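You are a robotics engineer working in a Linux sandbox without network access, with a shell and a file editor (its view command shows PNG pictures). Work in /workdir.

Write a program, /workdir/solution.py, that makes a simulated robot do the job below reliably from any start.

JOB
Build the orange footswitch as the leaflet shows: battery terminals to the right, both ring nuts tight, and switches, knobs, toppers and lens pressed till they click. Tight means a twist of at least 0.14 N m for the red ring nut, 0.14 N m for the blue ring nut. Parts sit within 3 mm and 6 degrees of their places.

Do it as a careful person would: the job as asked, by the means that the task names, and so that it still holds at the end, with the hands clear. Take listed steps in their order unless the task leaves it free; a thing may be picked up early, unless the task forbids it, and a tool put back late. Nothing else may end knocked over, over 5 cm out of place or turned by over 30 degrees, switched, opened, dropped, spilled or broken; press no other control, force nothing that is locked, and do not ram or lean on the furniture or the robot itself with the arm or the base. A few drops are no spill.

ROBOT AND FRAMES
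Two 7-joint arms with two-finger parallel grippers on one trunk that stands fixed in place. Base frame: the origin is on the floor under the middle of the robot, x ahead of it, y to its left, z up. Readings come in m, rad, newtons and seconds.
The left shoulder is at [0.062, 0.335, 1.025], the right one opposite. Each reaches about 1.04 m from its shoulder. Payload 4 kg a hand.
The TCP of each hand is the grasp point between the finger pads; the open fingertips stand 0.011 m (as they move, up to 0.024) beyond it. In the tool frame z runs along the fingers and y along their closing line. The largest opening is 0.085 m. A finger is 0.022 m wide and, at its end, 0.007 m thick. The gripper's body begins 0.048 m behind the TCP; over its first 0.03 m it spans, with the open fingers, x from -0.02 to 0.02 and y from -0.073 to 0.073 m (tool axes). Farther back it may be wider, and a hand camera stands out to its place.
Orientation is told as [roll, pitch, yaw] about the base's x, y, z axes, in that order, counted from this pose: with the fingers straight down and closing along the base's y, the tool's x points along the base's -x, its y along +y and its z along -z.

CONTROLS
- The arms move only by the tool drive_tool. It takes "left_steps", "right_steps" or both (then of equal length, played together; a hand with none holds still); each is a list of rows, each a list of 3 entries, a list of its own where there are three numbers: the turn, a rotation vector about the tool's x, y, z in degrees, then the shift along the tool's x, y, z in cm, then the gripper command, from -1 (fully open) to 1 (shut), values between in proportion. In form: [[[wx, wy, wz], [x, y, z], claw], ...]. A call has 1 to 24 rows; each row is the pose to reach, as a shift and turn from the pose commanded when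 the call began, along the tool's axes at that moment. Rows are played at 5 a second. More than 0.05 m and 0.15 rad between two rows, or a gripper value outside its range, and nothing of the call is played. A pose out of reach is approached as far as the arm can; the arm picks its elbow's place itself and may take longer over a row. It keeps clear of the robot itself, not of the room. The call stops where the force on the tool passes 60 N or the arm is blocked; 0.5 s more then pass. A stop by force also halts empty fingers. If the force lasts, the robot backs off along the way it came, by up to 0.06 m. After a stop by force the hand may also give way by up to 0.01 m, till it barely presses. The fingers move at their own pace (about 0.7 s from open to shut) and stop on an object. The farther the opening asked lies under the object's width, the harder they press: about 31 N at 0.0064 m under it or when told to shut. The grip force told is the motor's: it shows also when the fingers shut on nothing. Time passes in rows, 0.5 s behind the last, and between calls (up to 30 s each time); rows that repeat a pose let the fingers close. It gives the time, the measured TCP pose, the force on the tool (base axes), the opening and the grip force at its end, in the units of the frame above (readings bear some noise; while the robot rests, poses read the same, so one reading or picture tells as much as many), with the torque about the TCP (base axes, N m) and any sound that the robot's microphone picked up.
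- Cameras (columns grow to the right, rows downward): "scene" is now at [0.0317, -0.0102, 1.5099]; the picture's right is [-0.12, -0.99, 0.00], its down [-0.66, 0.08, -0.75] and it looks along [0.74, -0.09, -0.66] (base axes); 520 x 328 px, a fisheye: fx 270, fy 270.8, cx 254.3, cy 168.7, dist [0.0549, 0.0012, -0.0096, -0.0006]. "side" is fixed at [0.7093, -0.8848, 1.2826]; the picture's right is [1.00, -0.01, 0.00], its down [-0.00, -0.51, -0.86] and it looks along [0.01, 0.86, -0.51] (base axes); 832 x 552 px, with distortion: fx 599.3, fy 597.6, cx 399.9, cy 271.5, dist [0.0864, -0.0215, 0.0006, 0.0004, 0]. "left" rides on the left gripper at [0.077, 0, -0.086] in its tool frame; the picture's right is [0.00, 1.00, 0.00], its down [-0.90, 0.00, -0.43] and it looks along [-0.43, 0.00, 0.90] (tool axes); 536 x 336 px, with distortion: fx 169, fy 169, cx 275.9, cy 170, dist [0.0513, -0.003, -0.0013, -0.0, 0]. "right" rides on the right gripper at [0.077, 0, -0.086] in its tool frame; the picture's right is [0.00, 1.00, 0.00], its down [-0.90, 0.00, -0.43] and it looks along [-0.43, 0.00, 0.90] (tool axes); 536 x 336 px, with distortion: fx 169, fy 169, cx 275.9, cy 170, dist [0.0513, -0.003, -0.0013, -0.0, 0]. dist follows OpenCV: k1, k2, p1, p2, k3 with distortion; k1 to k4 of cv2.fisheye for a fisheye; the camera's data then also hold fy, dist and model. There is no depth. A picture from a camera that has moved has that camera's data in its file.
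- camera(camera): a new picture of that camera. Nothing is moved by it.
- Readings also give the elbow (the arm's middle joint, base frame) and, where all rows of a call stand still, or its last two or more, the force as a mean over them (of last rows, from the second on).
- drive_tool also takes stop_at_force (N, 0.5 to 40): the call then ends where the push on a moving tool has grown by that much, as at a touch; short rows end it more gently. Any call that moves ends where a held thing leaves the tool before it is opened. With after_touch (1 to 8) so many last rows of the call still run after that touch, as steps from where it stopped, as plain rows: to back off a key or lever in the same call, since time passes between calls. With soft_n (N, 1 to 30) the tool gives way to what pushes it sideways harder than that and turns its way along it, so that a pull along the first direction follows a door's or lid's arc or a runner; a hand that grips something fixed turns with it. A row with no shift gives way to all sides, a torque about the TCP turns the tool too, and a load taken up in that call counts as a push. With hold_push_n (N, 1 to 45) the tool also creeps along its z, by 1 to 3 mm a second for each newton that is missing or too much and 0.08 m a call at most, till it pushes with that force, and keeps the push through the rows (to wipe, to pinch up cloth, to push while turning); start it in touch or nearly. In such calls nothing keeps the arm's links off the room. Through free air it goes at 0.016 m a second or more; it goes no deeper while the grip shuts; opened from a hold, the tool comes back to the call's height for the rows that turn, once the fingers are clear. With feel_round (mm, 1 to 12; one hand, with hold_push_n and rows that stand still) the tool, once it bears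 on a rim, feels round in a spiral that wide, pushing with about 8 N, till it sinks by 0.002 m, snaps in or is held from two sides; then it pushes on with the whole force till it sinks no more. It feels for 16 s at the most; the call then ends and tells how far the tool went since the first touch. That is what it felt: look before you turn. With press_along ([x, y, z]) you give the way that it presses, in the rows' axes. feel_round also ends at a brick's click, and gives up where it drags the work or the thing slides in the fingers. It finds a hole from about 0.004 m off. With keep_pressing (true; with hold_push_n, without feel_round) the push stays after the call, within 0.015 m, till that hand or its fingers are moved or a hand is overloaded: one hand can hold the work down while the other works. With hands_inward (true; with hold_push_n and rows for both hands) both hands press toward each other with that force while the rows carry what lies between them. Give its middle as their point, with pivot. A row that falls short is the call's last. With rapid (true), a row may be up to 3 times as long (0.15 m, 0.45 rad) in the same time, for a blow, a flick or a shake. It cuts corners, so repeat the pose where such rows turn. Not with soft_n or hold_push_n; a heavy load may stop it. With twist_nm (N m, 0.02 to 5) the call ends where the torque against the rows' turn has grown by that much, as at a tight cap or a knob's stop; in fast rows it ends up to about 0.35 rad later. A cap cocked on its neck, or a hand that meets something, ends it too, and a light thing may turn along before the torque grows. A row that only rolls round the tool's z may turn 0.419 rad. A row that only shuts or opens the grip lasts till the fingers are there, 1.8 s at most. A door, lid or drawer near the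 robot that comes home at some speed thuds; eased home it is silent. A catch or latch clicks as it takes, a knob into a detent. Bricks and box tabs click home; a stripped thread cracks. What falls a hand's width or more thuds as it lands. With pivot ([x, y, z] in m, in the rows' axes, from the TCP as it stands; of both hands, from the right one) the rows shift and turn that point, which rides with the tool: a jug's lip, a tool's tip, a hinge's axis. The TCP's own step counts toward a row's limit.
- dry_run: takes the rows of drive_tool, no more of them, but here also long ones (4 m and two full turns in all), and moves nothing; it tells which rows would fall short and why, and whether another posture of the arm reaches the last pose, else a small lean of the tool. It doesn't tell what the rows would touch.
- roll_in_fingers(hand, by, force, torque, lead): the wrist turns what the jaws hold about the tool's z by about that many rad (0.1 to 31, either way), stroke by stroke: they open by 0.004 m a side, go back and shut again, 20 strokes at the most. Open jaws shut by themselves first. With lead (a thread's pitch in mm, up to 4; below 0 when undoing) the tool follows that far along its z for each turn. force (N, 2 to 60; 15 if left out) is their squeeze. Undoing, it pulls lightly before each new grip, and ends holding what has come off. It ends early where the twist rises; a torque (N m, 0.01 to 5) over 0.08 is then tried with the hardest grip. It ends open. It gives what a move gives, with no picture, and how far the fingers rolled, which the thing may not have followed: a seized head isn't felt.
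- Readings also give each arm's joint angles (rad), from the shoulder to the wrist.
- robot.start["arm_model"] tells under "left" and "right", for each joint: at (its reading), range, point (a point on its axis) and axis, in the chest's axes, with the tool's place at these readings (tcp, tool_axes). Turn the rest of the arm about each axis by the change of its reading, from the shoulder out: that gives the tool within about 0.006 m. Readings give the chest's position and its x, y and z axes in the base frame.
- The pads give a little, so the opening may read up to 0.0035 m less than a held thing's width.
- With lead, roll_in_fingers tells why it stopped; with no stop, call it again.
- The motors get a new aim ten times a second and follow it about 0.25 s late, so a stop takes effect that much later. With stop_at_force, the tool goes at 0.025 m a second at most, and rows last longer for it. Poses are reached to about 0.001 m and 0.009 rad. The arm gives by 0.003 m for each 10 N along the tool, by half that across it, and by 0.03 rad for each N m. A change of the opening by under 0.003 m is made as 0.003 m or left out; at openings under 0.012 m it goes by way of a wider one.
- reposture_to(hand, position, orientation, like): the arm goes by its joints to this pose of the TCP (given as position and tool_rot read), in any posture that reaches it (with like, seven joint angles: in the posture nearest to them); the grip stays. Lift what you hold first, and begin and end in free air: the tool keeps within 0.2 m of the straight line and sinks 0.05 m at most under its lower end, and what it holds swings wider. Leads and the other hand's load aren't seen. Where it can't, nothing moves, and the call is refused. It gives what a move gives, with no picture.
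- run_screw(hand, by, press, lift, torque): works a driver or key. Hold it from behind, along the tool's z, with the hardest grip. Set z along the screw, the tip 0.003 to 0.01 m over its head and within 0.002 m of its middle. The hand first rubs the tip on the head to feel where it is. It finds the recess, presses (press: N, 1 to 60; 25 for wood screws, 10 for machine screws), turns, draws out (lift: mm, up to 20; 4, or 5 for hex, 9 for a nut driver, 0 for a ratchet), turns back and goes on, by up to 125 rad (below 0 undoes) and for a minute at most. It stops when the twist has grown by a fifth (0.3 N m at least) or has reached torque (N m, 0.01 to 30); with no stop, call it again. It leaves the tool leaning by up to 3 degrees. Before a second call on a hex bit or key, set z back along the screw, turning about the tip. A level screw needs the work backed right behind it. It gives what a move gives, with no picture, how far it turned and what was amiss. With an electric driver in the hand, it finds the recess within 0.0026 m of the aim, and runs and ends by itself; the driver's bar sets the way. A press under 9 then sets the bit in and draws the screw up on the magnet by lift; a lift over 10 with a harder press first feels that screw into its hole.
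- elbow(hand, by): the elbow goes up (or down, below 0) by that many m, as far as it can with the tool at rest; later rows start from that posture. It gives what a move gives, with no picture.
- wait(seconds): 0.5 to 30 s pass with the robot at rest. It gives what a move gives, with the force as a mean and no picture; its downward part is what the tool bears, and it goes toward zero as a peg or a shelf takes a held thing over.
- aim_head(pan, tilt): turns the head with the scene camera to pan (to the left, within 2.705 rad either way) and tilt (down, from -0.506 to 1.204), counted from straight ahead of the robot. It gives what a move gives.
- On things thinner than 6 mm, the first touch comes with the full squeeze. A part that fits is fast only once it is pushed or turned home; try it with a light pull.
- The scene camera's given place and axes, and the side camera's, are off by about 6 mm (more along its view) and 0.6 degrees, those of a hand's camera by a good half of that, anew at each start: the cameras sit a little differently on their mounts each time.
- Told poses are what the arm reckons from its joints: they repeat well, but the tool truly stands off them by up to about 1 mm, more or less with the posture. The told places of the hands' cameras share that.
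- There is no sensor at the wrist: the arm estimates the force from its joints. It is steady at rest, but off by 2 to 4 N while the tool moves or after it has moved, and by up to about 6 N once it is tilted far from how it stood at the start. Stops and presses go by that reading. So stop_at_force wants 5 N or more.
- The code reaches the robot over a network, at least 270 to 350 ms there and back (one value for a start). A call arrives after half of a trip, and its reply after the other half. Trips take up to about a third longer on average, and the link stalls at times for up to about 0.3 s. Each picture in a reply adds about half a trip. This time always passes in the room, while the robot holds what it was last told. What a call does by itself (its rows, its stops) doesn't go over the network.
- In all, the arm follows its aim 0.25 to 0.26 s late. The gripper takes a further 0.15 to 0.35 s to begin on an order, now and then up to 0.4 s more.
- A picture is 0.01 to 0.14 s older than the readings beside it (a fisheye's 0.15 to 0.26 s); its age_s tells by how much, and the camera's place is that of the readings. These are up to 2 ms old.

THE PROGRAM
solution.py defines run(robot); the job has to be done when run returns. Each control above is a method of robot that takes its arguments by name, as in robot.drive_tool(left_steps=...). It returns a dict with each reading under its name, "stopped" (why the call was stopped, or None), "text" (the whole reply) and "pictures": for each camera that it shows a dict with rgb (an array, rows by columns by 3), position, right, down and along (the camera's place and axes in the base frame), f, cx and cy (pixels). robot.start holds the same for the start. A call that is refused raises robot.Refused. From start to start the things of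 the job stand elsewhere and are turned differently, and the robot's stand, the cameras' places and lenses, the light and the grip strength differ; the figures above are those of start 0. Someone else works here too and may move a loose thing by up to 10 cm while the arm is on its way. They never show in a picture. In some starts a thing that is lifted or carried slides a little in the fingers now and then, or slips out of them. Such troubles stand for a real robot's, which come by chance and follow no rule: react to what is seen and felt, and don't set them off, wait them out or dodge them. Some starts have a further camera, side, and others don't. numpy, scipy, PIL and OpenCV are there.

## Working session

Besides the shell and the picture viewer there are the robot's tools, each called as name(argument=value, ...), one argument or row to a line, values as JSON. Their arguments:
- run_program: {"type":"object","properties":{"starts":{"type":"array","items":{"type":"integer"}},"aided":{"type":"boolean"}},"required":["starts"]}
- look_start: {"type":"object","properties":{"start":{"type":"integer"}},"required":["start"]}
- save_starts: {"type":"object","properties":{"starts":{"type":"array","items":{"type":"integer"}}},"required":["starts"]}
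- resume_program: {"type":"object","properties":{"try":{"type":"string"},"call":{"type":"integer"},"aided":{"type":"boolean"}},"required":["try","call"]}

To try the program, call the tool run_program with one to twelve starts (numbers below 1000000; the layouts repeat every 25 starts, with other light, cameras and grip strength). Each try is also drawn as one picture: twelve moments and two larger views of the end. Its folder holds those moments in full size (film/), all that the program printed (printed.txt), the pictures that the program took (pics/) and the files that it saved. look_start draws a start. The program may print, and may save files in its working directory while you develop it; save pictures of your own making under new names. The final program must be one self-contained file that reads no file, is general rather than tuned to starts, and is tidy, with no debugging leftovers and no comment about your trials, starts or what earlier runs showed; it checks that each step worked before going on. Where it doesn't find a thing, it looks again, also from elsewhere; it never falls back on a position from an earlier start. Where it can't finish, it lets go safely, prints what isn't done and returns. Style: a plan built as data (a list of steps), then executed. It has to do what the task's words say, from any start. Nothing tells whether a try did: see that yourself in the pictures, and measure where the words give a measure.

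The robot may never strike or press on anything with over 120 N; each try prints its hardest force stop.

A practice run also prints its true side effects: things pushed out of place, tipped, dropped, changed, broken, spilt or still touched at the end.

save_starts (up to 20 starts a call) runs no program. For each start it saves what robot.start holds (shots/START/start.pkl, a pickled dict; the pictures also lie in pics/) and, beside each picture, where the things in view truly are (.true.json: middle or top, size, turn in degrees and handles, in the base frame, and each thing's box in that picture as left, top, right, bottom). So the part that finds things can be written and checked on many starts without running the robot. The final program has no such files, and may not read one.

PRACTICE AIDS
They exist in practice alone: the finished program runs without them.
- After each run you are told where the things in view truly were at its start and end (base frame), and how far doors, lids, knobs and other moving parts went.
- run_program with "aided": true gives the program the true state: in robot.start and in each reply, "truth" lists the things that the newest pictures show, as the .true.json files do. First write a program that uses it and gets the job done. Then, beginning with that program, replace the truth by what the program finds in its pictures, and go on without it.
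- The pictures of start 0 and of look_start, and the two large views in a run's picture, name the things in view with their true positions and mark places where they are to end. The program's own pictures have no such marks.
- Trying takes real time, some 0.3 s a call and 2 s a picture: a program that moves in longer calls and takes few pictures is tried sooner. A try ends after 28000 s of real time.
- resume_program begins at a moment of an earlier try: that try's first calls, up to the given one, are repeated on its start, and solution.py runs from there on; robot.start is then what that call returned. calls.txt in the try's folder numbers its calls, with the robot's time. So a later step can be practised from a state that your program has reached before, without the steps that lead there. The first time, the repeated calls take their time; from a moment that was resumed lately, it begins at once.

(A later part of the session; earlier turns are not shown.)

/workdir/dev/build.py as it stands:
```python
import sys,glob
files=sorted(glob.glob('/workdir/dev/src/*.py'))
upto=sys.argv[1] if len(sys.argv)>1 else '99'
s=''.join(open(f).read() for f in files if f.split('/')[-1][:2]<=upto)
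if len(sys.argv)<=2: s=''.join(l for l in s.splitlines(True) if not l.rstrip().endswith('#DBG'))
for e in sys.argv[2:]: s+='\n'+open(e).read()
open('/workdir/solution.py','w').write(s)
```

run_program(
  starts=[7000,7001,7002,7003,7004,7005,7006,7007,7008,7009,7010,7011],
)

```text
start 7000: the program ran to its end; ended at 1345 s after 499 calls; force stops 0; side effects: none; picture: runs/024_start7000/film.png
truly, at the start (base frame, m): green battery middle [0.775, 0.311, 0.762], turned -77.0 degrees; nylon washer middle [0.786, -0.29, 0.766], turned -90.0 degrees; nylon washer middle [0.786, -0.37, 0.766], turned -90.0 degrees; circuit card middle [0.681, 0.11, 0.781], turned -90.0 degrees; orange cover middle [0.816, 0.084, 0.776], turned 179.0 degrees; red stomp switch middle [0.721, 0.26, 0.782], turned -90.0 degrees; red ring nut middle [0.74, -0.34, 0.761], turned 27.0 degrees; red switch topper middle [0.668, -0.235, 0.763], turned -77.0 degrees; blue stomp switch middle [0.611, 0.27, 0.767], turned -58.0 degrees; blue ring nut middle [0.72, -0.392, 0.761], turned -74.0 degrees; blue switch topper middle [0.622, -0.379, 0.763], turned 60.0 degrees; fluted knob middle [0.796, -0.46, 0.766], turned -90.0 degrees; fluted knob middle [0.763, -0.441, 0.766], turned -170.0 degrees; fluted knob middle [0.67, -0.444, 0.766], turned 32.0 degrees; yellow lens middle [0.533, -0.423, 0.751], turned 23.0 degrees; footswitch plate middle [0.696, -0.1, 0.772], turned -90.0 degrees
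truly, at the end (base frame, m): green battery middle [0.697, -0.1, 0.769], turned -90.0 degrees; nylon washer middle [0.696, -0.169, 0.801], turned -53.0 degrees; nylon washer middle [0.696, -0.033, 0.801], turned -56.0 degrees; circuit card middle [0.697, -0.101, 0.797], turned -90.0 degrees; orange cover middle [0.697, -0.101, 0.78], turned -90.0 degrees; red stomp switch middle [0.697, -0.033, 0.798], turned -90.0 degrees; red ring nut middle [0.697, -0.033, 0.807], turned 45.0 degrees; red switch topper middle [0.697, -0.033, 0.821], turned -112.0 degrees; blue stomp switch middle [0.697, -0.169, 0.798], turned 0.0 degrees; blue ring nut middle [0.697, -0.169, 0.807], turned -56.0 degrees; blue switch topper middle [0.697, -0.169, 0.821], turned 74.0 degrees; fluted knob middle [0.705, -0.073, 0.81], turned -30.0 degrees; fluted knob middle [0.705, -0.101, 0.81], turned 162.0 degrees; fluted knob middle [0.705, -0.129, 0.81], turned 3.0 degrees; yellow lens middle [0.682, -0.101, 0.807], turned 95.0 degrees; teal t-shirt middle [0.684, 0.441, 0.789], its own corners (two of the hem, then the upper outer ends) [[0.692, 0.348, 0.748], [0.665, 0.452, 0.747], [0.813, 0.361, 0.757], [0.624, 0.372, 0.746]], the middle of its top edge [0.716, 0.552, 0.75], 12% lying open
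The footswitch is built.

start 7001: the program ran to its end; ended at 1784 s after 713 calls; force stops 0; side effects: none; picture: runs/024_start7001/film.png
truly, at the start (base frame, m): green battery middle [0.817, 0.249, 0.765], turned 113.0 degrees; nylon washer middle [0.786, -0.29, 0.766], turned -90.0 degrees; nylon washer middle [0.786, -0.37, 0.766], turned -90.0 degrees; circuit card middle [0.681, 0.11, 0.781], turned -90.0 degrees; orange cover middle [0.859, -0.004, 0.773], turned 4.0 degrees; red stomp switch middle [0.756, 0.269, 0.767], turned 65.0 degrees; red ring nut middle [0.721, -0.264, 0.761], turned 165.0 degrees; red switch topper middle [0.637, -0.236, 0.763], turned 121.0 degrees; blue stomp switch middle [0.675, 0.302, 0.767], turned 82.0 degrees; blue ring nut middle [0.73, -0.353, 0.761], turned 139.0 degrees; blue switch topper middle [0.68, -0.316, 0.763], turned 132.0 degrees; fluted knob middle [0.819, -0.471, 0.766], turned 72.0 degrees; fluted knob middle [0.718, -0.43, 0.766], turned 84.0 degrees; fluted knob middle [0.637, -0.427, 0.766], turned 103.0 degrees; yellow lens middle [0.513, -0.426, 0.751], turned -54.0 degrees
truly, at the end (base frame, m): green battery middle [0.697, -0.099, 0.769], turned -90.0 degrees; nylon washer middle [0.697, -0.168, 0.801], turned -19.0 degrees; nylon washer middle [0.697, -0.032, 0.801], turned -128.0 degrees; circuit card middle [0.697, -0.1, 0.797], turned -90.0 degrees; orange cover middle [0.696, -0.1, 0.78], turned -90.0 degrees; red stomp switch middle [0.697, -0.032, 0.798], turned 180.0 degrees; red ring nut middle [0.697, -0.032, 0.807], turned -168.0 degrees; red switch topper middle [0.697, -0.032, 0.821], turned 150.0 degrees; blue stomp switch middle [0.697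, -0.168, 0.798], turned -180.0 degrees; blue ring nut middle [0.697, -0.168, 0.807], turned 148.0 degrees; blue switch topper middle [0.697, -0.168, 0.821], turned 140.0 degrees; fluted knob middle [0.705, -0.072, 0.81], turned 111.0 degrees; fluted knob middle [0.705, -0.1, 0.81], turned -176.0 degrees; fluted knob middle [0.705, -0.128, 0.81], turned 173.0 degrees; yellow lens middle [0.682, -0.1, 0.807], turned 129.0 degrees; teal t-shirt middle [0.684, 0.441, 0.784], its own corners (two of the hem, then the upper outer ends) [[0.694, 0.347, 0.75], [0.664, 0.452, 0.747], [0.814, 0.363, 0.757], [0.625, 0.372, 0.746]], the middle of its top edge [0.716, 0.552, 0.75], 12% lying open
Setback with the blue switch: the blue switch slipped in the fingers
Setback with the red topper: the red topper hasn't clicked
The footswitch is built.

start 7002: the program ran to its end; ended at 1769 s after 663 calls; force stops 0; side effects: none; picture: runs/024_start7002/film.png
truly, at the start (base frame, m): green battery middle [0.786, 0.255, 0.765], turned -90.0 degrees; nylon washer middle [0.786, -0.29, 0.766], turned -90.0 degrees; nylon washer middle [0.786, -0.37, 0.766], turned -90.0 degrees; circuit card middle [0.681, 0.11, 0.781], turned -90.0 degrees; orange cover middle [0.889, -0.094, 0.764], turned 85.0 degrees; red stomp switch middle [0.76, 0.332, 0.755], turned 73.0 degrees; red ring nut middle [0.678, -0.242, 0.761], turned -148.0 degrees; red switch topper middle [0.648, -0.317, 0.763], turned -33.0 degrees; blue stomp switch middle [0.579, 0.278, 0.767], turned -151.0 degrees; blue ring nut middle [0.698, -0.4, 0.761], turned 82.0 degrees; blue switch topper middle [0.627, -0.401, 0.763], turned 16.0 degrees; fluted knob middle [0.82, -0.465, 0.766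], turned -131.0 degrees; fluted knob middle [0.775, -0.443, 0.766], turned 179.0 degrees; fluted knob middle [0.652, -0.474, 0.766], turned 72.0 degrees; yellow lens middle [0.549, -0.467, 0.763], turned 118.0 degrees; footswitch plate middle [0.696, -0.1, 0.772], turned -90.0 degrees
truly, at the end (base frame, m): green battery middle [0.698, -0.099, 0.769], turned -90.0 degrees; nylon washer middle [0.697, -0.032, 0.801], turned -143.0 degrees; nylon washer middle [0.697, -0.168, 0.801], turned -19.0 degrees; circuit card middle [0.698, -0.099, 0.797], turned -90.0 degrees; orange cover middle [0.697, -0.099, 0.78], turned -90.0 degrees; red stomp switch middle [0.697, -0.032, 0.798], turned 180.0 degrees; red ring nut middle [0.697, -0.032, 0.807], turned -128.0 degrees; red switch topper middle [0.697, -0.032, 0.821], turned -8.0 degrees; blue stomp switch middle [0.697, -0.168, 0.798], turned 0.0 degrees; blue ring nut middle [0.697, -0.168, 0.807], turned 112.0 degrees; blue switch topper middle [0.697, -0.168, 0.821], turned 30.0 degrees; fluted knob middle [0.705, -0.127, 0.81], turned -56.0 degrees; fluted knob middle [0.706, -0.099, 0.81], turned 167.0 degrees; fluted knob middle [0.706, -0.071, 0.81], turned 75.0 degrees; yellow lens middle [0.683, -0.099, 0.807], turned -114.0 degrees; teal t-shirt middle [0.683, 0.441, 0.788], its own corners (two of the hem, then the upper outer ends) [[0.692, 0.347, 0.748], [0.665, 0.452, 0.747], [0.813, 0.361, 0.757], [0.624, 0.373, 0.746]], the middle of its top edge [0.716, 0.552, 0.75], 12% lying open
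Setback with the red switch: the left arm was stopped: stopped in row 15 (left hand): the arm was blocked; the commanded pose is now the measured one
Setback with the red switch: the left arm was stopped: stopped in row 11 (left hand): the arm was blocked; the commanded pose is now the measured one
The footswitch is built.

start 7003: the program ran to its end; ended at 1570 s after 571 calls; force stops 0; side effects: none; picture: runs/024_start7003/film.png
truly, at the start (base frame, m): green battery middle [0.759, 0.411, 0.762], turned -64.0 degrees; nylon washer middle [0.786, -0.19, 0.766], turned -90.0 degrees; nylon washer middle [0.786, -0.27, 0.766], turned -90.0 degrees; circuit card middle [0.681, 0.21, 0.781], turned -90.0 degrees; orange cover middle [0.797, 0.144, 0.776], turned -101.0 degrees; red stomp switch middle [0.691, 0.363, 0.767], turned 166.0 degrees; red ring nut middle [0.741, -0.208, 0.761], turned -143.0 degrees; red switch topper middle [0.607, -0.193, 0.763], turned -86.0 degrees; blue stomp switch middle [0.588, 0.327, 0.767], turned 32.0 degrees; blue ring nut middle [0.721, -0.27, 0.761], turned -90.0 degrees; blue switch topper middle [0.62, -0.262, 0.763], turned 128.0 degrees; fluted knob middle [0.779, -0.34, 0.766], turned 148.0 degrees; fluted knob middle [0.723, -0.361, 0.766], turned 30.0 degrees; fluted knob middle [0.686, -0.36, 0.766], turned -90.0 degrees; yellow lens middle [0.646, -0.337, 0.763], turned 25.0 degrees; footswitch plate middle [0.696, 0.0, 0.772], turned -90.0 degrees
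truly, at the end (base frame, m): green battery middle [0.697, 0.0, 0.769], turned -90.0 degrees; nylon washer middle [0.697, 0.069, 0.801], turned -63.0 degrees; nylon washer middle [0.696, -0.067, 0.801], turned -65.0 degrees; circuit card middle [0.697, 0.0, 0.797], turned -90.0 degrees; orange cover middle [0.697, 0.0, 0.78], turned -90.0 degrees; red stomp switch middle [0.697, 0.068, 0.798], turned -180.0 degrees; red ring nut middle [0.697, 0.068, 0.807], turned 165.0 degrees; red switch topper middle [0.697, 0.068, 0.821], turned -65.0 degrees; blue stomp switch middle [0.696, -0.068, 0.798], turned 0.0 degrees; blue ring nut middle [0.696, -0.068, 0.807], turned -81.0 degrees; blue switch topper middle [0.696, -0.068, 0.821], turned 153.0 degrees; fluted knob middle [0.705, 0.028, 0.81], turned -144.0 degrees; fluted knob middle [0.705, -0.028, 0.81], turned 53.0 degrees; fluted knob middle [0.705, 0.0, 0.81], turned 96.0 degrees; yellow lens middle [0.682, 0.0, 0.807], turned 38.0 degrees; teal t-shirt middle [0.684, 0.541, 0.789], its own corners (two of the hem, then the upper outer ends) [[0.692, 0.448, 0.748], [0.665, 0.552, 0.747], [0.813, 0.461, 0.757], [0.624, 0.472, 0.746]], the middle of its top edge [0.716, 0.652, 0.75], 12% lying open
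Setback with the red switch: the red switch slipped in the fingers
The footswitch is built.

start 7004: the program ran to its end; ended at 1439 s after 517 calls; force stops 0; side effects: none; picture: runs/024_start7004/film.png
truly, at the start (base frame, m): green battery middle [0.795, 0.295, 0.765], turned 78.0 degrees; nylon washer middle [0.786, -0.29, 0.766], turned -90.0 degrees; nylon washer middle [0.786, -0.37, 0.766], turned -90.0 degrees; circuit card middle [0.681, 0.11, 0.781], turned -90.0 degrees; orange cover middle [0.861, 0.207, 0.773], turned -13.0 degrees; red stomp switch middle [0.665, 0.289, 0.767], turned 48.0 degrees; red ring nut middle [0.688, -0.277, 0.761], turned -9.0 degrees; red switch topper middle [0.609, -0.341, 0.763], turned 46.0 degrees; blue stomp switch middle [0.558, 0.212, 0.767], turned 174.0 degrees; blue ring nut middle [0.721, -0.37, 0.761], turned -90.0 degrees; blue switch topper middle [0.645, -0.392, 0.763], turned -176.0 degrees; fluted knob middle [0.779, -0.423, 0.766], turned -174.0 degrees; fluted knob middle [0.741, -0.46, 0.766], turned -90.0 degrees; fluted knob middle [0.663, -0.447, 0.766], turned -60.0 degrees; yellow lens middle [0.594, -0.473, 0.763], turned -167.0 degrees; footswitch plate middle [0.696, -0.1, 0.772], turned -90.0 degrees
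truly, at the end (base frame, m): green battery middle [0.698, -0.1, 0.769], turned -90.0 degrees; nylon washer middle [0.696, -0.169, 0.801], turned -127.0 degrees; nylon washer middle [0.697, -0.034, 0.801], turned -54.0 degrees; circuit card middle [0.698, -0.101, 0.797], turned -90.0 degrees; orange cover middle [0.697, -0.101, 0.78], turned -90.0 degrees; red stomp switch middle [0.697, -0.033, 0.798], turned 90.0 degrees; red ring nut middle [0.697, -0.033, 0.807], turned 9.0 degrees; red switch topper middle [0.697, -0.033, 0.821], turned 77.0 degrees; blue stomp switch middle [0.697, -0.169, 0.798], turned 0.0 degrees; blue ring nut middle [0.697, -0.169, 0.807], turned -65.0 degrees; blue switch topper middle [0.697, -0.169, 0.821], turned -149.0 degrees; fluted knob middle [0.706, -0.101, 0.81], turned 116.0 degrees; fluted knob middle [0.706, -0.073, 0.81], turned -55.0 degrees; fluted knob middle [0.705, -0.129, 0.81], turned -68.0 degrees; yellow lens middle [0.683, -0.101, 0.807], turned 130.0 degrees; teal t-shirt middle [0.684, 0.441, 0.789], its own corners (two of the hem, then the upper outer ends) [[0.692, 0.348, 0.748], [0.665, 0.452, 0.747], [0.813, 0.361, 0.757], [0.624, 0.372, 0.746]], the middle of its top edge [0.716, 0.552, 0.75], 12% lying open
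The footswitch is built.

start 7005: the program ran to its end; ended at 1328 s after 497 calls; force stops 0; side effects: none; picture: runs/024_start7005/film.png
truly, at the start (base frame, m): green battery middle [0.786, 0.255, 0.765], turned -90.0 degrees; nylon washer middle [0.786, -0.29, 0.766], turned -90.0 degrees; nylon washer middle [0.786, -0.37, 0.766], turned -90.0 degrees; circuit card middle [0.681, 0.11, 0.781], turned -90.0 degrees; orange cover middle [0.608, 0.106, 0.776], turned -93.0 degrees; red stomp switch middle [0.689, 0.301, 0.767], turned 90.0 degrees; red ring nut middle [0.703, -0.268, 0.761], turned 169.0 degrees; red switch topper middle [0.55, -0.24, 0.763], turned -31.0 degrees; blue stomp switch middle [0.617, 0.246, 0.767], turned 45.0 degrees; blue ring nut middle [0.712, -0.319, 0.761], turned 158.0 degrees; blue switch topper middle [0.581, -0.337, 0.763], turned 173.0 degrees; fluted knob middle [0.802, -0.422, 0.766], turned 119.0 degrees; fluted knob middle [0.741, -0.46, 0.766], turned -90.0 degrees; fluted knob middle [0.722, -0.412, 0.766], turned 19.0 degrees; yellow lens middle [0.644, -0.43, 0.763], turned 44.0 degrees; footswitch plate middle [0.696, -0.1, 0.772], turned -90.0 degrees
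truly, at the end (base frame, m): green battery middle [0.698, -0.1, 0.769], turned -90.0 degrees; nylon washer middle [0.698, -0.032, 0.801], turned -64.0 degrees; nylon washer middle [0.697, -0.168, 0.801], turned -144.0 degrees; circuit card middle [0.697, -0.1, 0.797], turned -90.0 degrees; orange cover middle [0.698, -0.1, 0.78], turned -90.0 degrees; red stomp switch middle [0.697, -0.033, 0.798], turned -180.0 degrees; red ring nut middle [0.697, -0.033, 0.807], turned -173.0 degrees; red switch topper middle [0.697, -0.033, 0.821], turned -138.0 degrees; blue stomp switch middle [0.697, -0.169, 0.798], turned 90.0 degrees; blue ring nut middle [0.697, -0.169, 0.807], turned 157.0 degrees; blue switch topper middle [0.697, -0.169, 0.821], turned 177.0 degrees; fluted knob middle [0.705, -0.072, 0.81], turned -165.0 degrees; fluted knob middle [0.705, -0.1, 0.81], turned -81.0 degrees; fluted knob middle [0.705, -0.128, 0.81], turned -2.0 degrees; yellow lens middle [0.682, -0.1, 0.807], turned 63.0 degrees; teal t-shirt middle [0.683, 0.442, 0.788], its own corners (two of the hem, then the upper outer ends) [[0.692, 0.348, 0.748], [0.664, 0.452, 0.747], [0.813, 0.361, 0.757], [0.624, 0.373, 0.746]], the middle of its top edge [0.716, 0.552, 0.75], 12% lying open
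The footswitch is built.

start 7006: the program ran to its end; ended at 1502 s after 573 calls; force stops 0; side effects: none; picture: runs/024_start7006/film.png
truly, at the start (base frame, m): green battery middle [0.766, 0.296, 0.765], turned -133.0 degrees; nylon washer middle [0.786, -0.24, 0.766], turned -90.0 degrees; nylon washer middle [0.786, -0.32, 0.766], turned -90.0 degrees; circuit card middle [0.681, 0.16, 0.781], turned -90.0 degrees; orange cover middle [0.851, 0.104, 0.771], turned 89.0 degrees; red stomp switch middle [0.756, 0.367, 0.759], turned 42.0 degrees; red ring nut middle [0.682, -0.188, 0.761], turned -111.0 degrees; red switch topper middle [0.618, -0.191, 0.763], turned -39.0 degrees; blue stomp switch middle [0.571, 0.289, 0.767], turned 84.0 degrees; blue ring nut middle [0.657, -0.299, 0.761], turned 113.0 degrees; blue switch topper middle [0.59, -0.235, 0.763], turned 148.0 degrees; fluted knob middle [0.796, -0.41, 0.766], turned -90.0 degrees; fluted knob middle [0.753, -0.377, 0.766], turned 97.0 degrees; fluted knob middle [0.686, -0.41, 0.766], turned -90.0 degrees; yellow lens middle [0.555, -0.379, 0.763], turned -139.0 degrees; footswitch plate middle [0.696, -0.05, 0.772], turned -90.0 degrees
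truly, at the end (base frame, m): green battery middle [0.697, -0.05, 0.769], turned -90.0 degrees; nylon washer middle [0.697, -0.119, 0.801], turned -89.0 degrees; nylon washer middle [0.697, 0.018, 0.801], turned -58.0 degrees; circuit card middle [0.698, -0.05, 0.797], turned -90.0 degrees; orange cover middle [0.697, -0.05, 0.78], turned -90.0 degrees; red stomp switch middle [0.697, 0.018, 0.798], turned 90.0 degrees; red ring nut middle [0.697, 0.018, 0.807], turned -116.0 degrees; red switch topper middle [0.697, 0.018, 0.821], turned -35.0 degrees; blue stomp switch middle [0.697, -0.118, 0.798], turned 90.0 degrees; blue ring nut middle [0.697, -0.118, 0.807], turned 131.0 degrees; blue switch topper middle [0.697, -0.118, 0.821], turned 160.0 degrees; fluted knob middle [0.706, -0.05, 0.81], turned -28.0 degrees; fluted knob middle [0.706, -0.022, 0.81], turned 122.0 degrees; fluted knob middle [0.706, -0.078, 0.81], turned -50.0 degrees; yellow lens middle [0.683, -0.05, 0.807], turned -77.0 degrees; teal t-shirt middle [0.684, 0.491, 0.789], its own corners (two of the hem, then the upper outer ends) [[0.692, 0.398, 0.748], [0.665, 0.502, 0.747], [0.813, 0.411, 0.757], [0.624, 0.422, 0.746]], the middle of its top edge [0.716, 0.602, 0.75], 12% lying open
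The footswitch is built.

start 7007: the program ran to its end; ended at 1467 s after 557 calls; force stops 0; side effects: none; picture: runs/024_start7007/film.png
truly, at the start (base frame, m): green battery middle [0.786, 0.305, 0.765], turned -90.0 degrees; nylon washer middle [0.786, -0.24, 0.766], turned -90.0 degrees; nylon washer middle [0.786, -0.32, 0.766], turned -90.0 degrees; circuit card middle [0.681, 0.16, 0.781], turned -90.0 degrees; orange cover middle [0.844, 0.082, 0.774], turned -61.0 degrees; red stomp switch middle [0.746, 0.29, 0.767], turned -117.0 degrees; red ring nut middle [0.732, -0.222, 0.761], turned 2.0 degrees; red switch topper middle [0.596, -0.218, 0.763], turned -130.0 degrees; blue stomp switch middle [0.701, 0.346, 0.767], turned 115.0 degrees; blue ring nut middle [0.664, -0.299, 0.761], turned 154.0 degrees; blue switch topper middle [0.616, -0.321, 0.763], turned 82.0 degrees; fluted knob middle [0.819, -0.4, 0.766], turned -123.0 degrees; fluted knob middle [0.76, -0.367, 0.766], turned -129.0 degrees; fluted knob middle [0.676, -0.362, 0.766], turned -150.0 degrees; yellow lens middle [0.636, -0.37, 0.763], turned 44.0 degrees; teal t-shirt middle [0.684, 0.491, 0.789], its own corners (two of the hem, then the upper outer ends) [[0.692, 0.398, 0.748], [0.665, 0.502, 0.747], [0.813, 0.411, 0.757], [0.624, 0.422, 0.746]], the middle of its top edge [0.716, 0.602, 0.75], 12% lying open
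truly, at the end (base frame, m): green battery middle [0.696, -0.051, 0.769], turned -91.0 degrees; nylon washer middle [0.697, -0.119, 0.801], turned -12.0 degrees; nylon washer middle [0.696, 0.016, 0.801], turned -112.0 degrees; circuit card middle [0.697, -0.052, 0.797], turned -90.0 degrees; orange cover middle [0.697, -0.052, 0.78], turned -90.0 degrees; red stomp switch middle [0.697, 0.017, 0.798], turned 180.0 degrees; red ring nut middle [0.697, 0.017, 0.807], turned 9.0 degrees; red switch topper middle [0.697, 0.017, 0.821], turned -111.0 degrees; blue stomp switch middle [0.697, -0.119, 0.798], turned -90.0 degrees; blue ring nut middle [0.697, -0.119, 0.807], turned 175.0 degrees; blue switch topper middle [0.697, -0.119, 0.821], turned 88.0 degrees; fluted knob middle [0.705, -0.08, 0.81], turned -137.0 degrees; fluted knob middle [0.705, -0.024, 0.81], turned -118.0 degrees; fluted knob middle [0.705, -0.052, 0.81], turned 131.0 degrees; yellow lens middle [0.682, -0.052, 0.807], turned 88.0 degrees; teal t-shirt middle [0.684, 0.491, 0.789], its own corners (two of the hem, then the upper outer ends) [[0.692, 0.398, 0.748], [0.665, 0.502, 0.747], [0.813, 0.411, 0.757], [0.624, 0.422, 0.746]], the middle of its top edge [0.716, 0.602, 0.75], 12% lying open
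The footswitch is built.

start 7008: the program ran to its end; ended at 1357 s after 497 calls; force stops 0; side effects: none; picture: runs/024_start7008/film.png
truly, at the start (base frame, m): green battery middle [0.818, 0.32, 0.765], turned 115.0 degrees; nylon washer middle [0.786, -0.24, 0.766], turned -90.0 degrees; nylon washer middle [0.786, -0.32, 0.766], turned -90.0 degrees; circuit card middle [0.681, 0.16, 0.781], turned -90.0 degrees; orange cover middle [0.866, 0.006, 0.773], turned 48.0 degrees; red stomp switch middle [0.721, 0.31, 0.782], turned -90.0 degrees; red ring nut middle [0.675, -0.21, 0.761], turned -55.0 degrees; red switch topper middle [0.617, -0.158, 0.763], turned -149.0 degrees; blue stomp switch middle [0.628, 0.299, 0.767], turned -16.0 degrees; blue ring nut middle [0.726, -0.225, 0.761], turned -4.0 degrees; blue switch topper middle [0.627, -0.256, 0.763], turned -39.0 degrees; fluted knob middle [0.785, -0.379, 0.766], turned -8.0 degrees; fluted knob middle [0.721, -0.376, 0.766], turned -180.0 degrees; fluted knob middle [0.62, -0.352, 0.766], turned -142.0 degrees; yellow lens middle [0.6, -0.426, 0.763], turned -120.0 degrees; footswitch plate middle [0.696, -0.05, 0.772], turned -90.0 degrees
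truly, at the end (base frame, m): green battery middle [0.697, -0.049, 0.769], turned -90.0 degrees; nylon washer middle [0.697, -0.118, 0.801], turned -72.0 degrees; nylon washer middle [0.697, 0.018, 0.801], turned -49.0 degrees; circuit card middle [0.697, -0.05, 0.797], turned -90.0 degrees; orange cover middle [0.697, -0.049, 0.78], turned -90.0 degrees; red stomp switch middle [0.697, 0.018, 0.798], turned -90.0 degrees; red ring nut middle [0.697, 0.018, 0.807], turned -47.0 degrees; red switch topper middle [0.697, 0.018, 0.821], turned -141.0 degrees; blue stomp switch middle [0.697, -0.118, 0.798], turned 0.0 degrees; blue ring nut middle [0.697, -0.118, 0.807], turned 9.0 degrees; blue switch topper middle [0.697, -0.118, 0.821], turned -29.0 degrees; fluted knob middle [0.705, -0.078, 0.81], turned 19.0 degrees; fluted knob middle [0.705, -0.05, 0.81], turned 78.0 degrees; fluted knob middle [0.705, -0.022, 0.81], turned -151.0 degrees; yellow lens middle [0.682, -0.05, 0.807], turned -87.0 degrees; teal t-shirt middle [0.684, 0.491, 0.789], its own corners (two of the hem, then the upper outer ends) [[0.692, 0.398, 0.748], [0.665, 0.502, 0.747], [0.813, 0.411, 0.757], [0.624, 0.422, 0.746]], the middle of its top edge [0.716, 0.602, 0.75], 12% lying open
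The footswitch is built.

start 7009: the program ran to its end; ended at 1444 s after 545 calls; force stops 0; side effects: none; picture: runs/024_start7009/film.png
truly, at the start (base frame, m): green battery middle [0.793, 0.336, 0.765], turned -58.0 degrees; nylon washer middle [0.786, -0.24, 0.766], turned -90.0 degrees; nylon washer middle [0.786, -0.32, 0.766], turned -90.0 degrees; circuit card middle [0.681, 0.16, 0.781], turned -90.0 degrees; orange cover middle [0.866, 0.226, 0.773], turned 4.0 degrees; red stomp switch middle [0.683, 0.337, 0.767], turned -11.0 degrees; red ring nut middle [0.743, -0.223, 0.761], turned -106.0 degrees; red switch topper middle [0.605, -0.172, 0.763], turned -51.0 degrees; blue stomp switch middle [0.613, 0.385, 0.755], turned 72.0 degrees; blue ring nut middle [0.705, -0.305, 0.761], turned -34.0 degrees; blue switch topper middle [0.602, -0.335, 0.763], turned -13.0 degrees; fluted knob middle [0.763, -0.371, 0.766], turned -176.0 degrees; fluted knob middle [0.72, -0.357, 0.766], turned 129.0 degrees; fluted knob middle [0.686, -0.41, 0.766], turned -90.0 degrees; yellow lens middle [0.646, -0.367, 0.763], turned 165.0 degrees
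truly, at the end (base frame, m): green battery middle [0.697, -0.05, 0.769], turned -90.0 degrees; nylon washer middle [0.696, -0.119, 0.801], turned -85.0 degrees; nylon washer middle [0.696, 0.016, 0.801], turned -113.0 degrees; circuit card middle [0.697, -0.051, 0.797], turned -90.0 degrees; orange cover middle [0.697, -0.051, 0.78], turned -90.0 degrees; red stomp switch middle [0.697, 0.017, 0.798], turned 90.0 degrees; red ring nut middle [0.697, 0.017, 0.807], turned -88.0 degrees; red switch topper middle [0.697, 0.017, 0.821], turned -44.0 degrees; blue stomp switch middle [0.697, -0.119, 0.798], turned -179.0 degrees; blue ring nut middle [0.697, -0.119, 0.807], turned -13.0 degrees; blue switch topper middle [0.697, -0.119, 0.821], turned 0.0 degrees; fluted knob middle [0.705, -0.079, 0.81], turned -114.0 degrees; fluted knob middle [0.705, -0.051, 0.81], turned 29.0 degrees; fluted knob middle [0.705, -0.023, 0.81], turned -71.0 degrees; yellow lens middle [0.682, -0.051, 0.807], turned 180.0 degrees; teal t-shirt middle [0.682, 0.488, 0.785], its own corners (two of the hem, then the upper outer ends) [[0.694, 0.397, 0.749], [0.664, 0.502, 0.747], [0.814, 0.412, 0.757], [0.625, 0.423, 0.746]], the middle of its top edge [0.716, 0.602, 0.749], 12% lying open
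The footswitch is built.

start 7010: the program ran to its end; ended at 1488 s after 553 calls; force stops 0; side effects: none; picture: runs/024_start7010/film.png
truly, at the start (base frame, m): green battery middle [0.806, 0.233, 0.765], turned -137.0 degrees; nylon washer middle [0.786, -0.29, 0.766], turned -90.0 degrees; nylon washer middle [0.786, -0.37, 0.766], turned -90.0 degrees; circuit card middle [0.681, 0.11, 0.781], turned -90.0 degrees; orange cover middle [0.848, 0.03, 0.774], turned -129.0 degrees; red stomp switch middle [0.666, 0.238, 0.767], turned -74.0 degrees; red ring nut middle [0.746, -0.244, 0.761], turned -155.0 degrees; red switch topper middle [0.622, -0.204, 0.763], turned 160.0 degrees; blue stomp switch middle [0.575, 0.209, 0.767], turned -95.0 degrees; blue ring nut middle [0.696, -0.335, 0.761], turned -58.0 degrees; blue switch topper middle [0.596, -0.368, 0.763], turned 118.0 degrees; fluted knob middle [0.823, -0.407, 0.766], turned 175.0 degrees; fluted knob middle [0.751, -0.479, 0.766], turned 42.0 degrees; fluted knob middle [0.649, -0.48, 0.766], turned 48.0 degrees; yellow lens middle [0.6, -0.41, 0.763], turned -11.0 degrees; footswitch plate middle [0.696, -0.1, 0.772], turned -90.0 degrees
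truly, at the end (base frame, m): green battery middle [0.697, -0.099, 0.769], turned -90.0 degrees; nylon washer middle [0.697, -0.032, 0.801], turned -51.0 degrees; nylon washer middle [0.696, -0.167, 0.801], turned -145.0 degrees; circuit card middle [0.697, -0.1, 0.797], turned -90.0 degrees; orange cover middle [0.697, -0.099, 0.78], turned -90.0 degrees; red stomp switch middle [0.697, -0.032, 0.798], turned 180.0 degrees; red ring nut middle [0.697, -0.032, 0.807], turned -142.0 degrees; red switch topper middle [0.697, -0.032, 0.821], turned 165.0 degrees; blue stomp switch middle [0.697, -0.168, 0.798], turned 0.0 degrees; blue ring nut middle [0.697, -0.168, 0.807], turned -58.0 degrees; blue switch topper middle [0.697, -0.168, 0.821], turned 128.0 degrees; fluted knob middle [0.705, -0.072, 0.81], turned 152.0 degrees; fluted knob middle [0.705, -0.1, 0.81], turned 66.0 degrees; fluted knob middle [0.705, -0.128, 0.81], turned 85.0 degrees; yellow lens middle [0.682, -0.1, 0.807], turned 21.0 degrees; teal t-shirt middle [0.684, 0.441, 0.789], its own corners (two of the hem, then the upper outer ends) [[0.692, 0.348, 0.748], [0.665, 0.452, 0.747], [0.813, 0.361, 0.757], [0.624, 0.372, 0.746]], the middle of its top edge [0.716, 0.552, 0.75], 12% lying open
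The footswitch is built.

start 7011: the program ran to its end; ended at 1565 s after 601 calls; force stops 0; side effects: none; picture: runs/024_start7011/film.png
truly, at the start (base frame, m): green battery middle [0.786, 0.355, 0.765], turned -90.0 degrees; nylon washer middle [0.786, -0.19, 0.766], turned -90.0 degrees; nylon washer middle [0.786, -0.27, 0.766], turned -90.0 degrees; circuit card middle [0.681, 0.21, 0.781], turned -90.0 degrees; orange cover middle [0.888, -0.02, 0.771], turned -66.0 degrees; red stomp switch middle [0.721, 0.36, 0.782], turned -90.0 degrees; red ring nut middle [0.699, -0.229, 0.761], turned 23.0 degrees; red switch topper middle [0.51, -0.221, 0.751], turned 20.0 degrees; blue stomp switch middle [0.593, 0.227, 0.767], turned -118.0 degrees; blue ring nut middle [0.703, -0.283, 0.761], turned 142.0 degrees; blue switch topper middle [0.579, -0.291, 0.763], turned 173.0 degrees; fluted knob middle [0.773, -0.31, 0.766], turned -170.0 degrees; fluted knob middle [0.713, -0.361, 0.766], turned -67.0 degrees; fluted knob middle [0.644, -0.328, 0.766], turned -109.0 degrees; yellow lens middle [0.6, -0.368, 0.763], turned 106.0 degrees; footswitch plate middle [0.696, 0.0, 0.772], turned -90.0 degrees
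truly, at the end (base frame, m): green battery middle [0.696, -0.001, 0.769], turned -90.0 degrees; nylon washer middle [0.696, 0.066, 0.801], turned -63.0 degrees; nylon washer middle [0.696, -0.069, 0.801], turned -63.0 degrees; circuit card middle [0.696, -0.001, 0.797], turned -90.0 degrees; orange cover middle [0.696, -0.002, 0.78], turned -90.0 degrees; red stomp switch middle [0.696, 0.067, 0.798], turned -90.0 degrees; red ring nut middle [0.696, 0.067, 0.807], turned 81.0 degrees; red switch topper middle [0.696, 0.067, 0.821], turned -151.0 degrees; blue stomp switch middle [0.696, -0.069, 0.798], turned 90.0 degrees; blue ring nut middle [0.696, -0.069, 0.807], turned 162.0 degrees; blue switch topper middle [0.696, -0.069, 0.821], turned -157.0 degrees; fluted knob middle [0.704, 0.027, 0.81], turned -101.0 degrees; fluted knob middle [0.704, -0.029, 0.81], turned 55.0 degrees; fluted knob middle [0.704, -0.001, 0.81], turned -107.0 degrees; yellow lens middle [0.681, -0.001, 0.807], turned 142.0 degrees; teal t-shirt middle [0.684, 0.541, 0.789], its own corners (two of the hem, then the upper outer ends) [[0.692, 0.448, 0.748], [0.665, 0.552, 0.747], [0.813, 0.461, 0.757], [0.624, 0.472, 0.746]], the middle of its top edge [0.716, 0.652, 0.75], 12% lying open
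Setback with the card: the card slipped in the fingers
The footswitch is built.
```

```bash
cd /workdir/runs; ls 024_start7002; head -c 1500 024_start7002/calls.txt; echo; grep -n -i "blocked" 024_start7002/calls.txt | cut -c1-300; grep -c . 024_start7002/calls.txt
```

```text
calls.txt
film
film.png
pics
printed.txt
solution.py
1 1.6 s drive_tool
2 3.4 s drive_tool
3 8.7 s drive_tool
4 9.8 s drive_tool
5 15.1 s drive_tool
6 16.1 s drive_tool
7 17.6 s elbow
8 18.7 s drive_tool
9 21.0 s drive_tool
10 21.4 s camera
11 25.2 s drive_tool
12 25.6 s camera
13 29.4 s drive_tool
14 29.8 s camera
15 33.7 s drive_tool
16 34.1 s camera
17 35.9 s drive_tool
18 36.3 s camera
19 38.4 s drive_tool
20 38.8 s camera
21 41.4 s drive_tool
22 41.8 s camera
23 44.0 s drive_tool
24 44.3 s camera
25 47.9 s drive_tool
26 51.6 s drive_tool
27 51.9 s camera
28 55.8 s drive_tool
29 56.2 s camera
30 60.0 s drive_tool
31 60.4 s camera
32 62.4 s drive_tool
33 62.7 s camera
34 65.0 s drive_tool
35 65.4 s camera
36 67.6 s drive_tool
37 68.0 s camera
38 70.3 s drive_tool
39 70.8 s camera
40 74.3 s drive_tool
41 94.3 s drive_tool
42 94.6 s camera
43 99.0 s drive_tool
44 99.3 s camera
45 103.5 s drive_tool
46 105.4 s elbow
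47 106.5 s drive_tool
48 106.9 s camera
49 108.6 s drive_tool
50 110.3 s drive_tool
51 112.7 s drive_tool
52 114.4 s drive_tool
53 118.3 s drive_tool
54 118.7 s camera
55 120.0 s drive_tool
56 122.6 s drive_tool
57 124.1 s drive_tool
58 125.8 s drive_tool
59 129.2 s drive_tool
60 129.6 s camera
61 135.1 s drive_tool
62 136.6 s elbow
63 137.6 s drive_tool
64 138.0 s camera
65 143.8 s drive_tool
66 144.8 s drive_tool
67 146.3 s elbow
68 147.4 s drive_tool
69 152.8 s drive_tool
70 153.3 s camera
71 154.9 s drive_tool
72 156.6 s drive_tool
73 158.3 s drive_tool
74 159.8 s drive_tool
75 163.7 s drive_tool
76 164.0 s came
663
```

View /workdir/runs/024_start7002/film.png

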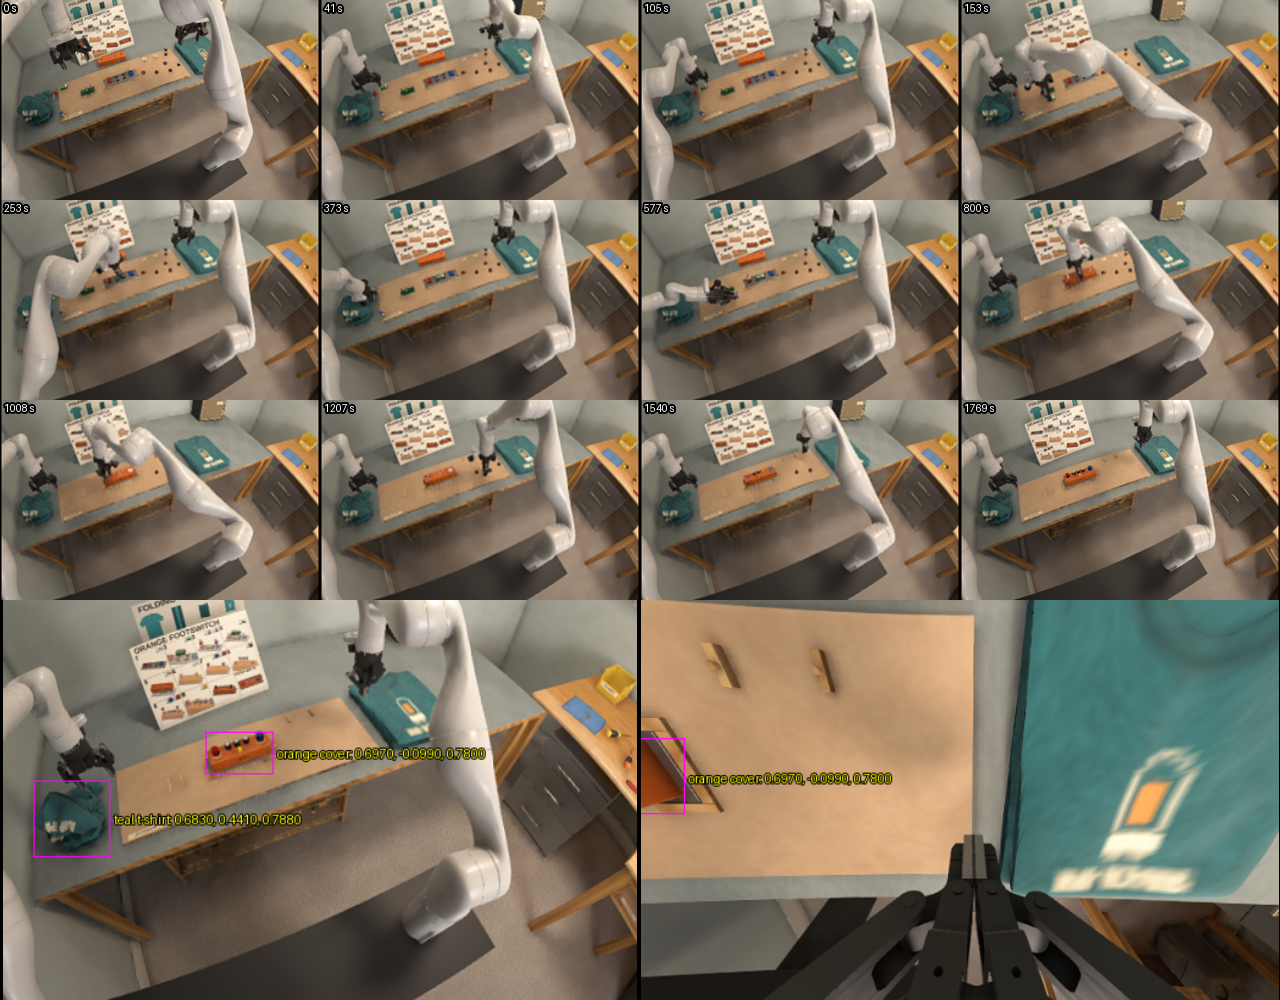

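```bash
cd /workdir/dev; cp /workdir/solution.py old/solution_024.py; cat mk.sh; ./mk.sh 4
```

```text
#!/bin/bash
# mk.sh UPTO [folder step]
cd /workdir/dev; python3 build.py 89 t_dev.py
if [ -n "$2" ]; then echo "RESUME=('$2',$3)" >> ../solution.py; python3 -c "import pickle;print('call',pickle.load(open('/workdir/runs/$2/state$3.pkl','rb'))['n'])"; else echo "RESUME=None" >> ../solution.py; fi
echo "UPTO=$1" >> ../solution.py; python3 -m pyflakes ../solution.py 2>/dev/null | head; python3 -c "import ast;ast.parse(open('/workdir/solution.py').read())"
```

run_program(
  starts=[7001,7002,7003,7011],
  aided=true,
)

```text
start 7001: the program ran to its end; ended at 575 s after 260 calls; force stops 0; side effects: none; picture: runs/025_start7001/film.png
truly, at the start (base frame, m): green battery middle [0.817, 0.249, 0.765], turned 113.0 degrees; nylon washer middle [0.786, -0.29, 0.766], turned -90.0 degrees; nylon washer middle [0.786, -0.37, 0.766], turned -90.0 degrees; circuit card middle [0.681, 0.11, 0.781], turned -90.0 degrees; orange cover middle [0.859, -0.004, 0.773], turned 4.0 degrees; red stomp switch middle [0.756, 0.269, 0.767], turned 65.0 degrees; red ring nut middle [0.721, -0.264, 0.761], turned 165.0 degrees; red switch topper middle [0.637, -0.236, 0.763], turned 121.0 degrees; blue stomp switch middle [0.675, 0.302, 0.767], turned 82.0 degrees; blue ring nut middle [0.73, -0.353, 0.761], turned 139.0 degrees; blue switch topper middle [0.68, -0.316, 0.763], turned 132.0 degrees; fluted knob middle [0.819, -0.471, 0.766], turned 72.0 degrees; fluted knob middle [0.718, -0.43, 0.766], turned 84.0 degrees; fluted knob middle [0.637, -0.427, 0.766], turned 103.0 degrees; yellow lens middle [0.513, -0.426, 0.751], turned -54.0 degrees
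truly, at the end (base frame, m): green battery middle [0.696, -0.1, 0.769], turned -90.0 degrees; nylon washer middle [0.786, -0.29, 0.766], turned -90.0 degrees; nylon washer middle [0.786, -0.37, 0.766], turned -90.0 degrees; circuit card middle [0.696, -0.099, 0.797], turned -90.0 degrees; orange cover middle [0.859, -0.004, 0.773], turned 4.0 degrees; red stomp switch middle [0.697, -0.032, 0.798], turned 90.0 degrees; red ring nut middle [0.721, -0.264, 0.761], turned 165.0 degrees; red switch topper middle [0.637, -0.236, 0.763], turned 121.0 degrees; blue stomp switch middle [0.696, -0.168, 0.798], turned 0.0 degrees; blue ring nut middle [0.73, -0.353, 0.761], turned 139.0 degrees; blue switch topper middle [0.68, -0.316, 0.763], turned 132.0 degrees; fluted knob middle [0.819, -0.471, 0.766], turned 72.0 degrees; fluted knob middle [0.718, -0.43, 0.766], turned 84.0 degrees; fluted knob middle [0.637, -0.427, 0.766], turned 103.0 degrees; yellow lens middle [0.513, -0.426, 0.751], turned -54.0 degrees; teal t-shirt middle [0.684, 0.441, 0.789], its own corners (two of the hem, then the upper outer ends) [[0.692, 0.348, 0.748], [0.665, 0.452, 0.747], [0.813, 0.361, 0.757], [0.624, 0.372, 0.746]], the middle of its top edge [0.716, 0.552, 0.75], 12% lying open
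done
Setback with the red switch: the red switch slipped in the fingers

start 7002: the program ran to its end; ended at 1092 s after 449 calls; force stops 0; side effects: none; picture: runs/025_start7002/film.png
truly, at the start (base frame, m): green battery middle [0.786, 0.255, 0.765], turned -90.0 degrees; nylon washer middle [0.786, -0.29, 0.766], turned -90.0 degrees; nylon washer middle [0.786, -0.37, 0.766], turned -90.0 degrees; circuit card middle [0.681, 0.11, 0.781], turned -90.0 degrees; orange cover middle [0.889, -0.094, 0.764], turned 85.0 degrees; red stomp switch middle [0.76, 0.332, 0.755], turned 73.0 degrees; red ring nut middle [0.678, -0.242, 0.761], turned -148.0 degrees; red switch topper middle [0.648, -0.317, 0.763], turned -33.0 degrees; blue stomp switch middle [0.579, 0.278, 0.767], turned -151.0 degrees; blue ring nut middle [0.698, -0.4, 0.761], turned 82.0 degrees; blue switch topper middle [0.627, -0.401, 0.763], turned 16.0 degrees; fluted knob middle [0.82, -0.465, 0.766], turned -131.0 degrees; fluted knob middle [0.775, -0.443, 0.766], turned 179.0 degrees; fluted knob middle [0.652, -0.474, 0.766], turned 72.0 degrees; yellow lens middle [0.549, -0.467, 0.763], turned 118.0 degrees; footswitch plate middle [0.696, -0.1, 0.772], turned -90.0 degrees
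truly, at the end (base frame, m): green battery middle [0.697, -0.1, 0.769], turned -90.0 degrees; nylon washer middle [0.786, -0.29, 0.766], turned -90.0 degrees; nylon washer middle [0.786, -0.37, 0.766], turned -90.0 degrees; circuit card middle [0.697, -0.1, 0.797], turned -90.0 degrees; orange cover middle [0.889, -0.094, 0.764], turned 85.0 degrees; red stomp switch middle [0.697, -0.032, 0.798], turned 180.0 degrees; red ring nut middle [0.678, -0.242, 0.761], turned -148.0 degrees; red switch topper middle [0.648, -0.317, 0.763], turned -33.0 degrees; blue stomp switch middle [0.696, -0.168, 0.798], turned 0.0 degrees; blue ring nut middle [0.698, -0.4, 0.761], turned 82.0 degrees; blue switch topper middle [0.627, -0.401, 0.763], turned 16.0 degrees; fluted knob middle [0.82, -0.465, 0.766], turned -131.0 degrees; fluted knob middle [0.775, -0.443, 0.766], turned 179.0 degrees; fluted knob middle [0.652, -0.474, 0.766], turned 72.0 degrees; yellow lens middle [0.549, -0.467, 0.763], turned 118.0 degrees; teal t-shirt middle [0.683, 0.441, 0.787], its own corners (two of the hem, then the upper outer ends) [[0.692, 0.347, 0.748], [0.664, 0.452, 0.747], [0.813, 0.362, 0.757], [0.624, 0.372, 0.746]], the middle of its top edge [0.716, 0.552, 0.75], 12% lying open
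done
Setback with the red switch: the left arm was stopped: stopped in row 16 (left hand): the Setback with the red switch: the left arm was stopped: stopped in row 12 (left hand): the Setback with the red switch: the left arm was stopped: stopped in row 12 (left hand): the Setback with the red switch: the left arm was stopped: stopped in row 12 (left hand): the Setback with the red switch: the left arm was stopped: stopped in row 12 (left hand): the

start 7003: the program ran to its end; ended at 498 s after 216 calls; force stops 0; side effects: none; picture: runs/025_start7003/film.png
truly, at the start (base frame, m): green battery middle [0.759, 0.411, 0.762], turned -64.0 degrees; nylon washer middle [0.786, -0.19, 0.766], turned -90.0 degrees; nylon washer middle [0.786, -0.27, 0.766], turned -90.0 degrees; circuit card middle [0.681, 0.21, 0.781], turned -90.0 degrees; orange cover middle [0.797, 0.144, 0.776], turned -101.0 degrees; red stomp switch middle [0.691, 0.363, 0.767], turned 166.0 degrees; red ring nut middle [0.741, -0.208, 0.761], turned -143.0 degrees; red switch topper middle [0.607, -0.193, 0.763], turned -86.0 degrees; blue stomp switch middle [0.588, 0.327, 0.767], turned 32.0 degrees; blue ring nut middle [0.721, -0.27, 0.761], turned -90.0 degrees; blue switch topper middle [0.62, -0.262, 0.763], turned 128.0 degrees; fluted knob middle [0.779, -0.34, 0.766], turned 148.0 degrees; fluted knob middle [0.723, -0.361, 0.766], turned 30.0 degrees; fluted knob middle [0.686, -0.36, 0.766], turned -90.0 degrees; yellow lens middle [0.646, -0.337, 0.763], turned 25.0 degrees; footswitch plate middle [0.696, 0.0, 0.772], turned -90.0 degrees
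truly, at the end (base frame, m): green battery middle [0.696, 0.0, 0.769], turned -90.0 degrees; nylon washer middle [0.786, -0.19, 0.766], turned -90.0 degrees; nylon washer middle [0.786, -0.27, 0.766], turned -90.0 degrees; circuit card middle [0.695, 0.0, 0.797], turned -89.0 degrees; orange cover middle [0.797, 0.144, 0.776], turned -101.0 degrees; red stomp switch middle [0.695, 0.068, 0.798], turned 90.0 degrees; red ring nut middle [0.741, -0.208, 0.761], turned -143.0 degrees; red switch topper middle [0.607, -0.193, 0.763], turned -86.0 degrees; blue stomp switch middle [0.695, -0.068, 0.798], turned 0.0 degrees; blue ring nut middle [0.721, -0.27, 0.761], turned -90.0 degrees; blue switch topper middle [0.62, -0.262, 0.763], turned 128.0 degrees; fluted knob middle [0.779, -0.34, 0.766], turned 148.0 degrees; fluted knob middle [0.723, -0.361, 0.766], turned 30.0 degrees; fluted knob middle [0.686, -0.36, 0.766], turned -90.0 degrees; yellow lens middle [0.646, -0.337, 0.763], turned 25.0 degrees; teal t-shirt middle [0.684, 0.541, 0.789], its own corners (two of the hem, then the upper outer ends) [[0.692, 0.448, 0.748], [0.665, 0.552, 0.747], [0.813, 0.461, 0.757], [0.624, 0.472, 0.746]], the middle of its top edge [0.716, 0.652, 0.75], 12% lying open
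done

start 7011: the program ran to its end; ended at 451 s after 210 calls; force stops 0; side effects: none; picture: runs/025_start7011/film.png
truly, at the start (base frame, m): green battery middle [0.786, 0.355, 0.765], turned -90.0 degrees; nylon washer middle [0.786, -0.19, 0.766], turned -90.0 degrees; nylon washer middle [0.786, -0.27, 0.766], turned -90.0 degrees; circuit card middle [0.681, 0.21, 0.781], turned -90.0 degrees; orange cover middle [0.888, -0.02, 0.771], turned -66.0 degrees; red stomp switch middle [0.721, 0.36, 0.782], turned -90.0 degrees; red ring nut middle [0.699, -0.229, 0.761], turned 23.0 degrees; red switch topper middle [0.51, -0.221, 0.751], turned 20.0 degrees; blue stomp switch middle [0.593, 0.227, 0.767], turned -118.0 degrees; blue ring nut middle [0.703, -0.283, 0.761], turned 142.0 degrees; blue switch topper middle [0.579, -0.291, 0.763], turned 173.0 degrees; fluted knob middle [0.773, -0.31, 0.766], turned -170.0 degrees; fluted knob middle [0.713, -0.361, 0.766], turned -67.0 degrees; fluted knob middle [0.644, -0.328, 0.766], turned -109.0 degrees; yellow lens middle [0.6, -0.368, 0.763], turned 106.0 degrees; footswitch plate middle [0.696, 0.0, 0.772], turned -90.0 degrees
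truly, at the end (base frame, m): green battery middle [0.696, -0.001, 0.769], turned -90.0 degrees; nylon washer middle [0.786, -0.19, 0.766], turned -90.0 degrees; nylon washer middle [0.786, -0.27, 0.766], turned -90.0 degrees; circuit card middle [0.696, -0.001, 0.797], turned -90.0 degrees; orange cover middle [0.888, -0.02, 0.771], turned -66.0 degrees; red stomp switch middle [0.695, 0.067, 0.798], turned -90.0 degrees; red ring nut middle [0.699, -0.229, 0.761], turned 23.0 degrees; red switch topper middle [0.51, -0.221, 0.751], turned 20.0 degrees; blue stomp switch middle [0.695, -0.069, 0.798], turned 90.0 degrees; blue ring nut middle [0.703, -0.283, 0.761], turned 142.0 degrees; blue switch topper middle [0.579, -0.291, 0.763], turned 173.0 degrees; fluted knob middle [0.773, -0.31, 0.766], turned -170.0 degrees; fluted knob middle [0.713, -0.361, 0.766], turned -67.0 degrees; fluted knob middle [0.644, -0.328, 0.766], turned -109.0 degrees; yellow lens middle [0.6, -0.368, 0.763], turned 106.0 degrees; teal t-shirt middle [0.684, 0.541, 0.789], its own corners (two of the hem, then the upper outer ends) [[0.692, 0.448, 0.748], [0.665, 0.552, 0.747], [0.813, 0.461, 0.757], [0.624, 0.472, 0.746]], the middle of its top edge [0.716, 0.652, 0.75], 12% lying open
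done
Setback with the card: the card slipped in the fingers
```

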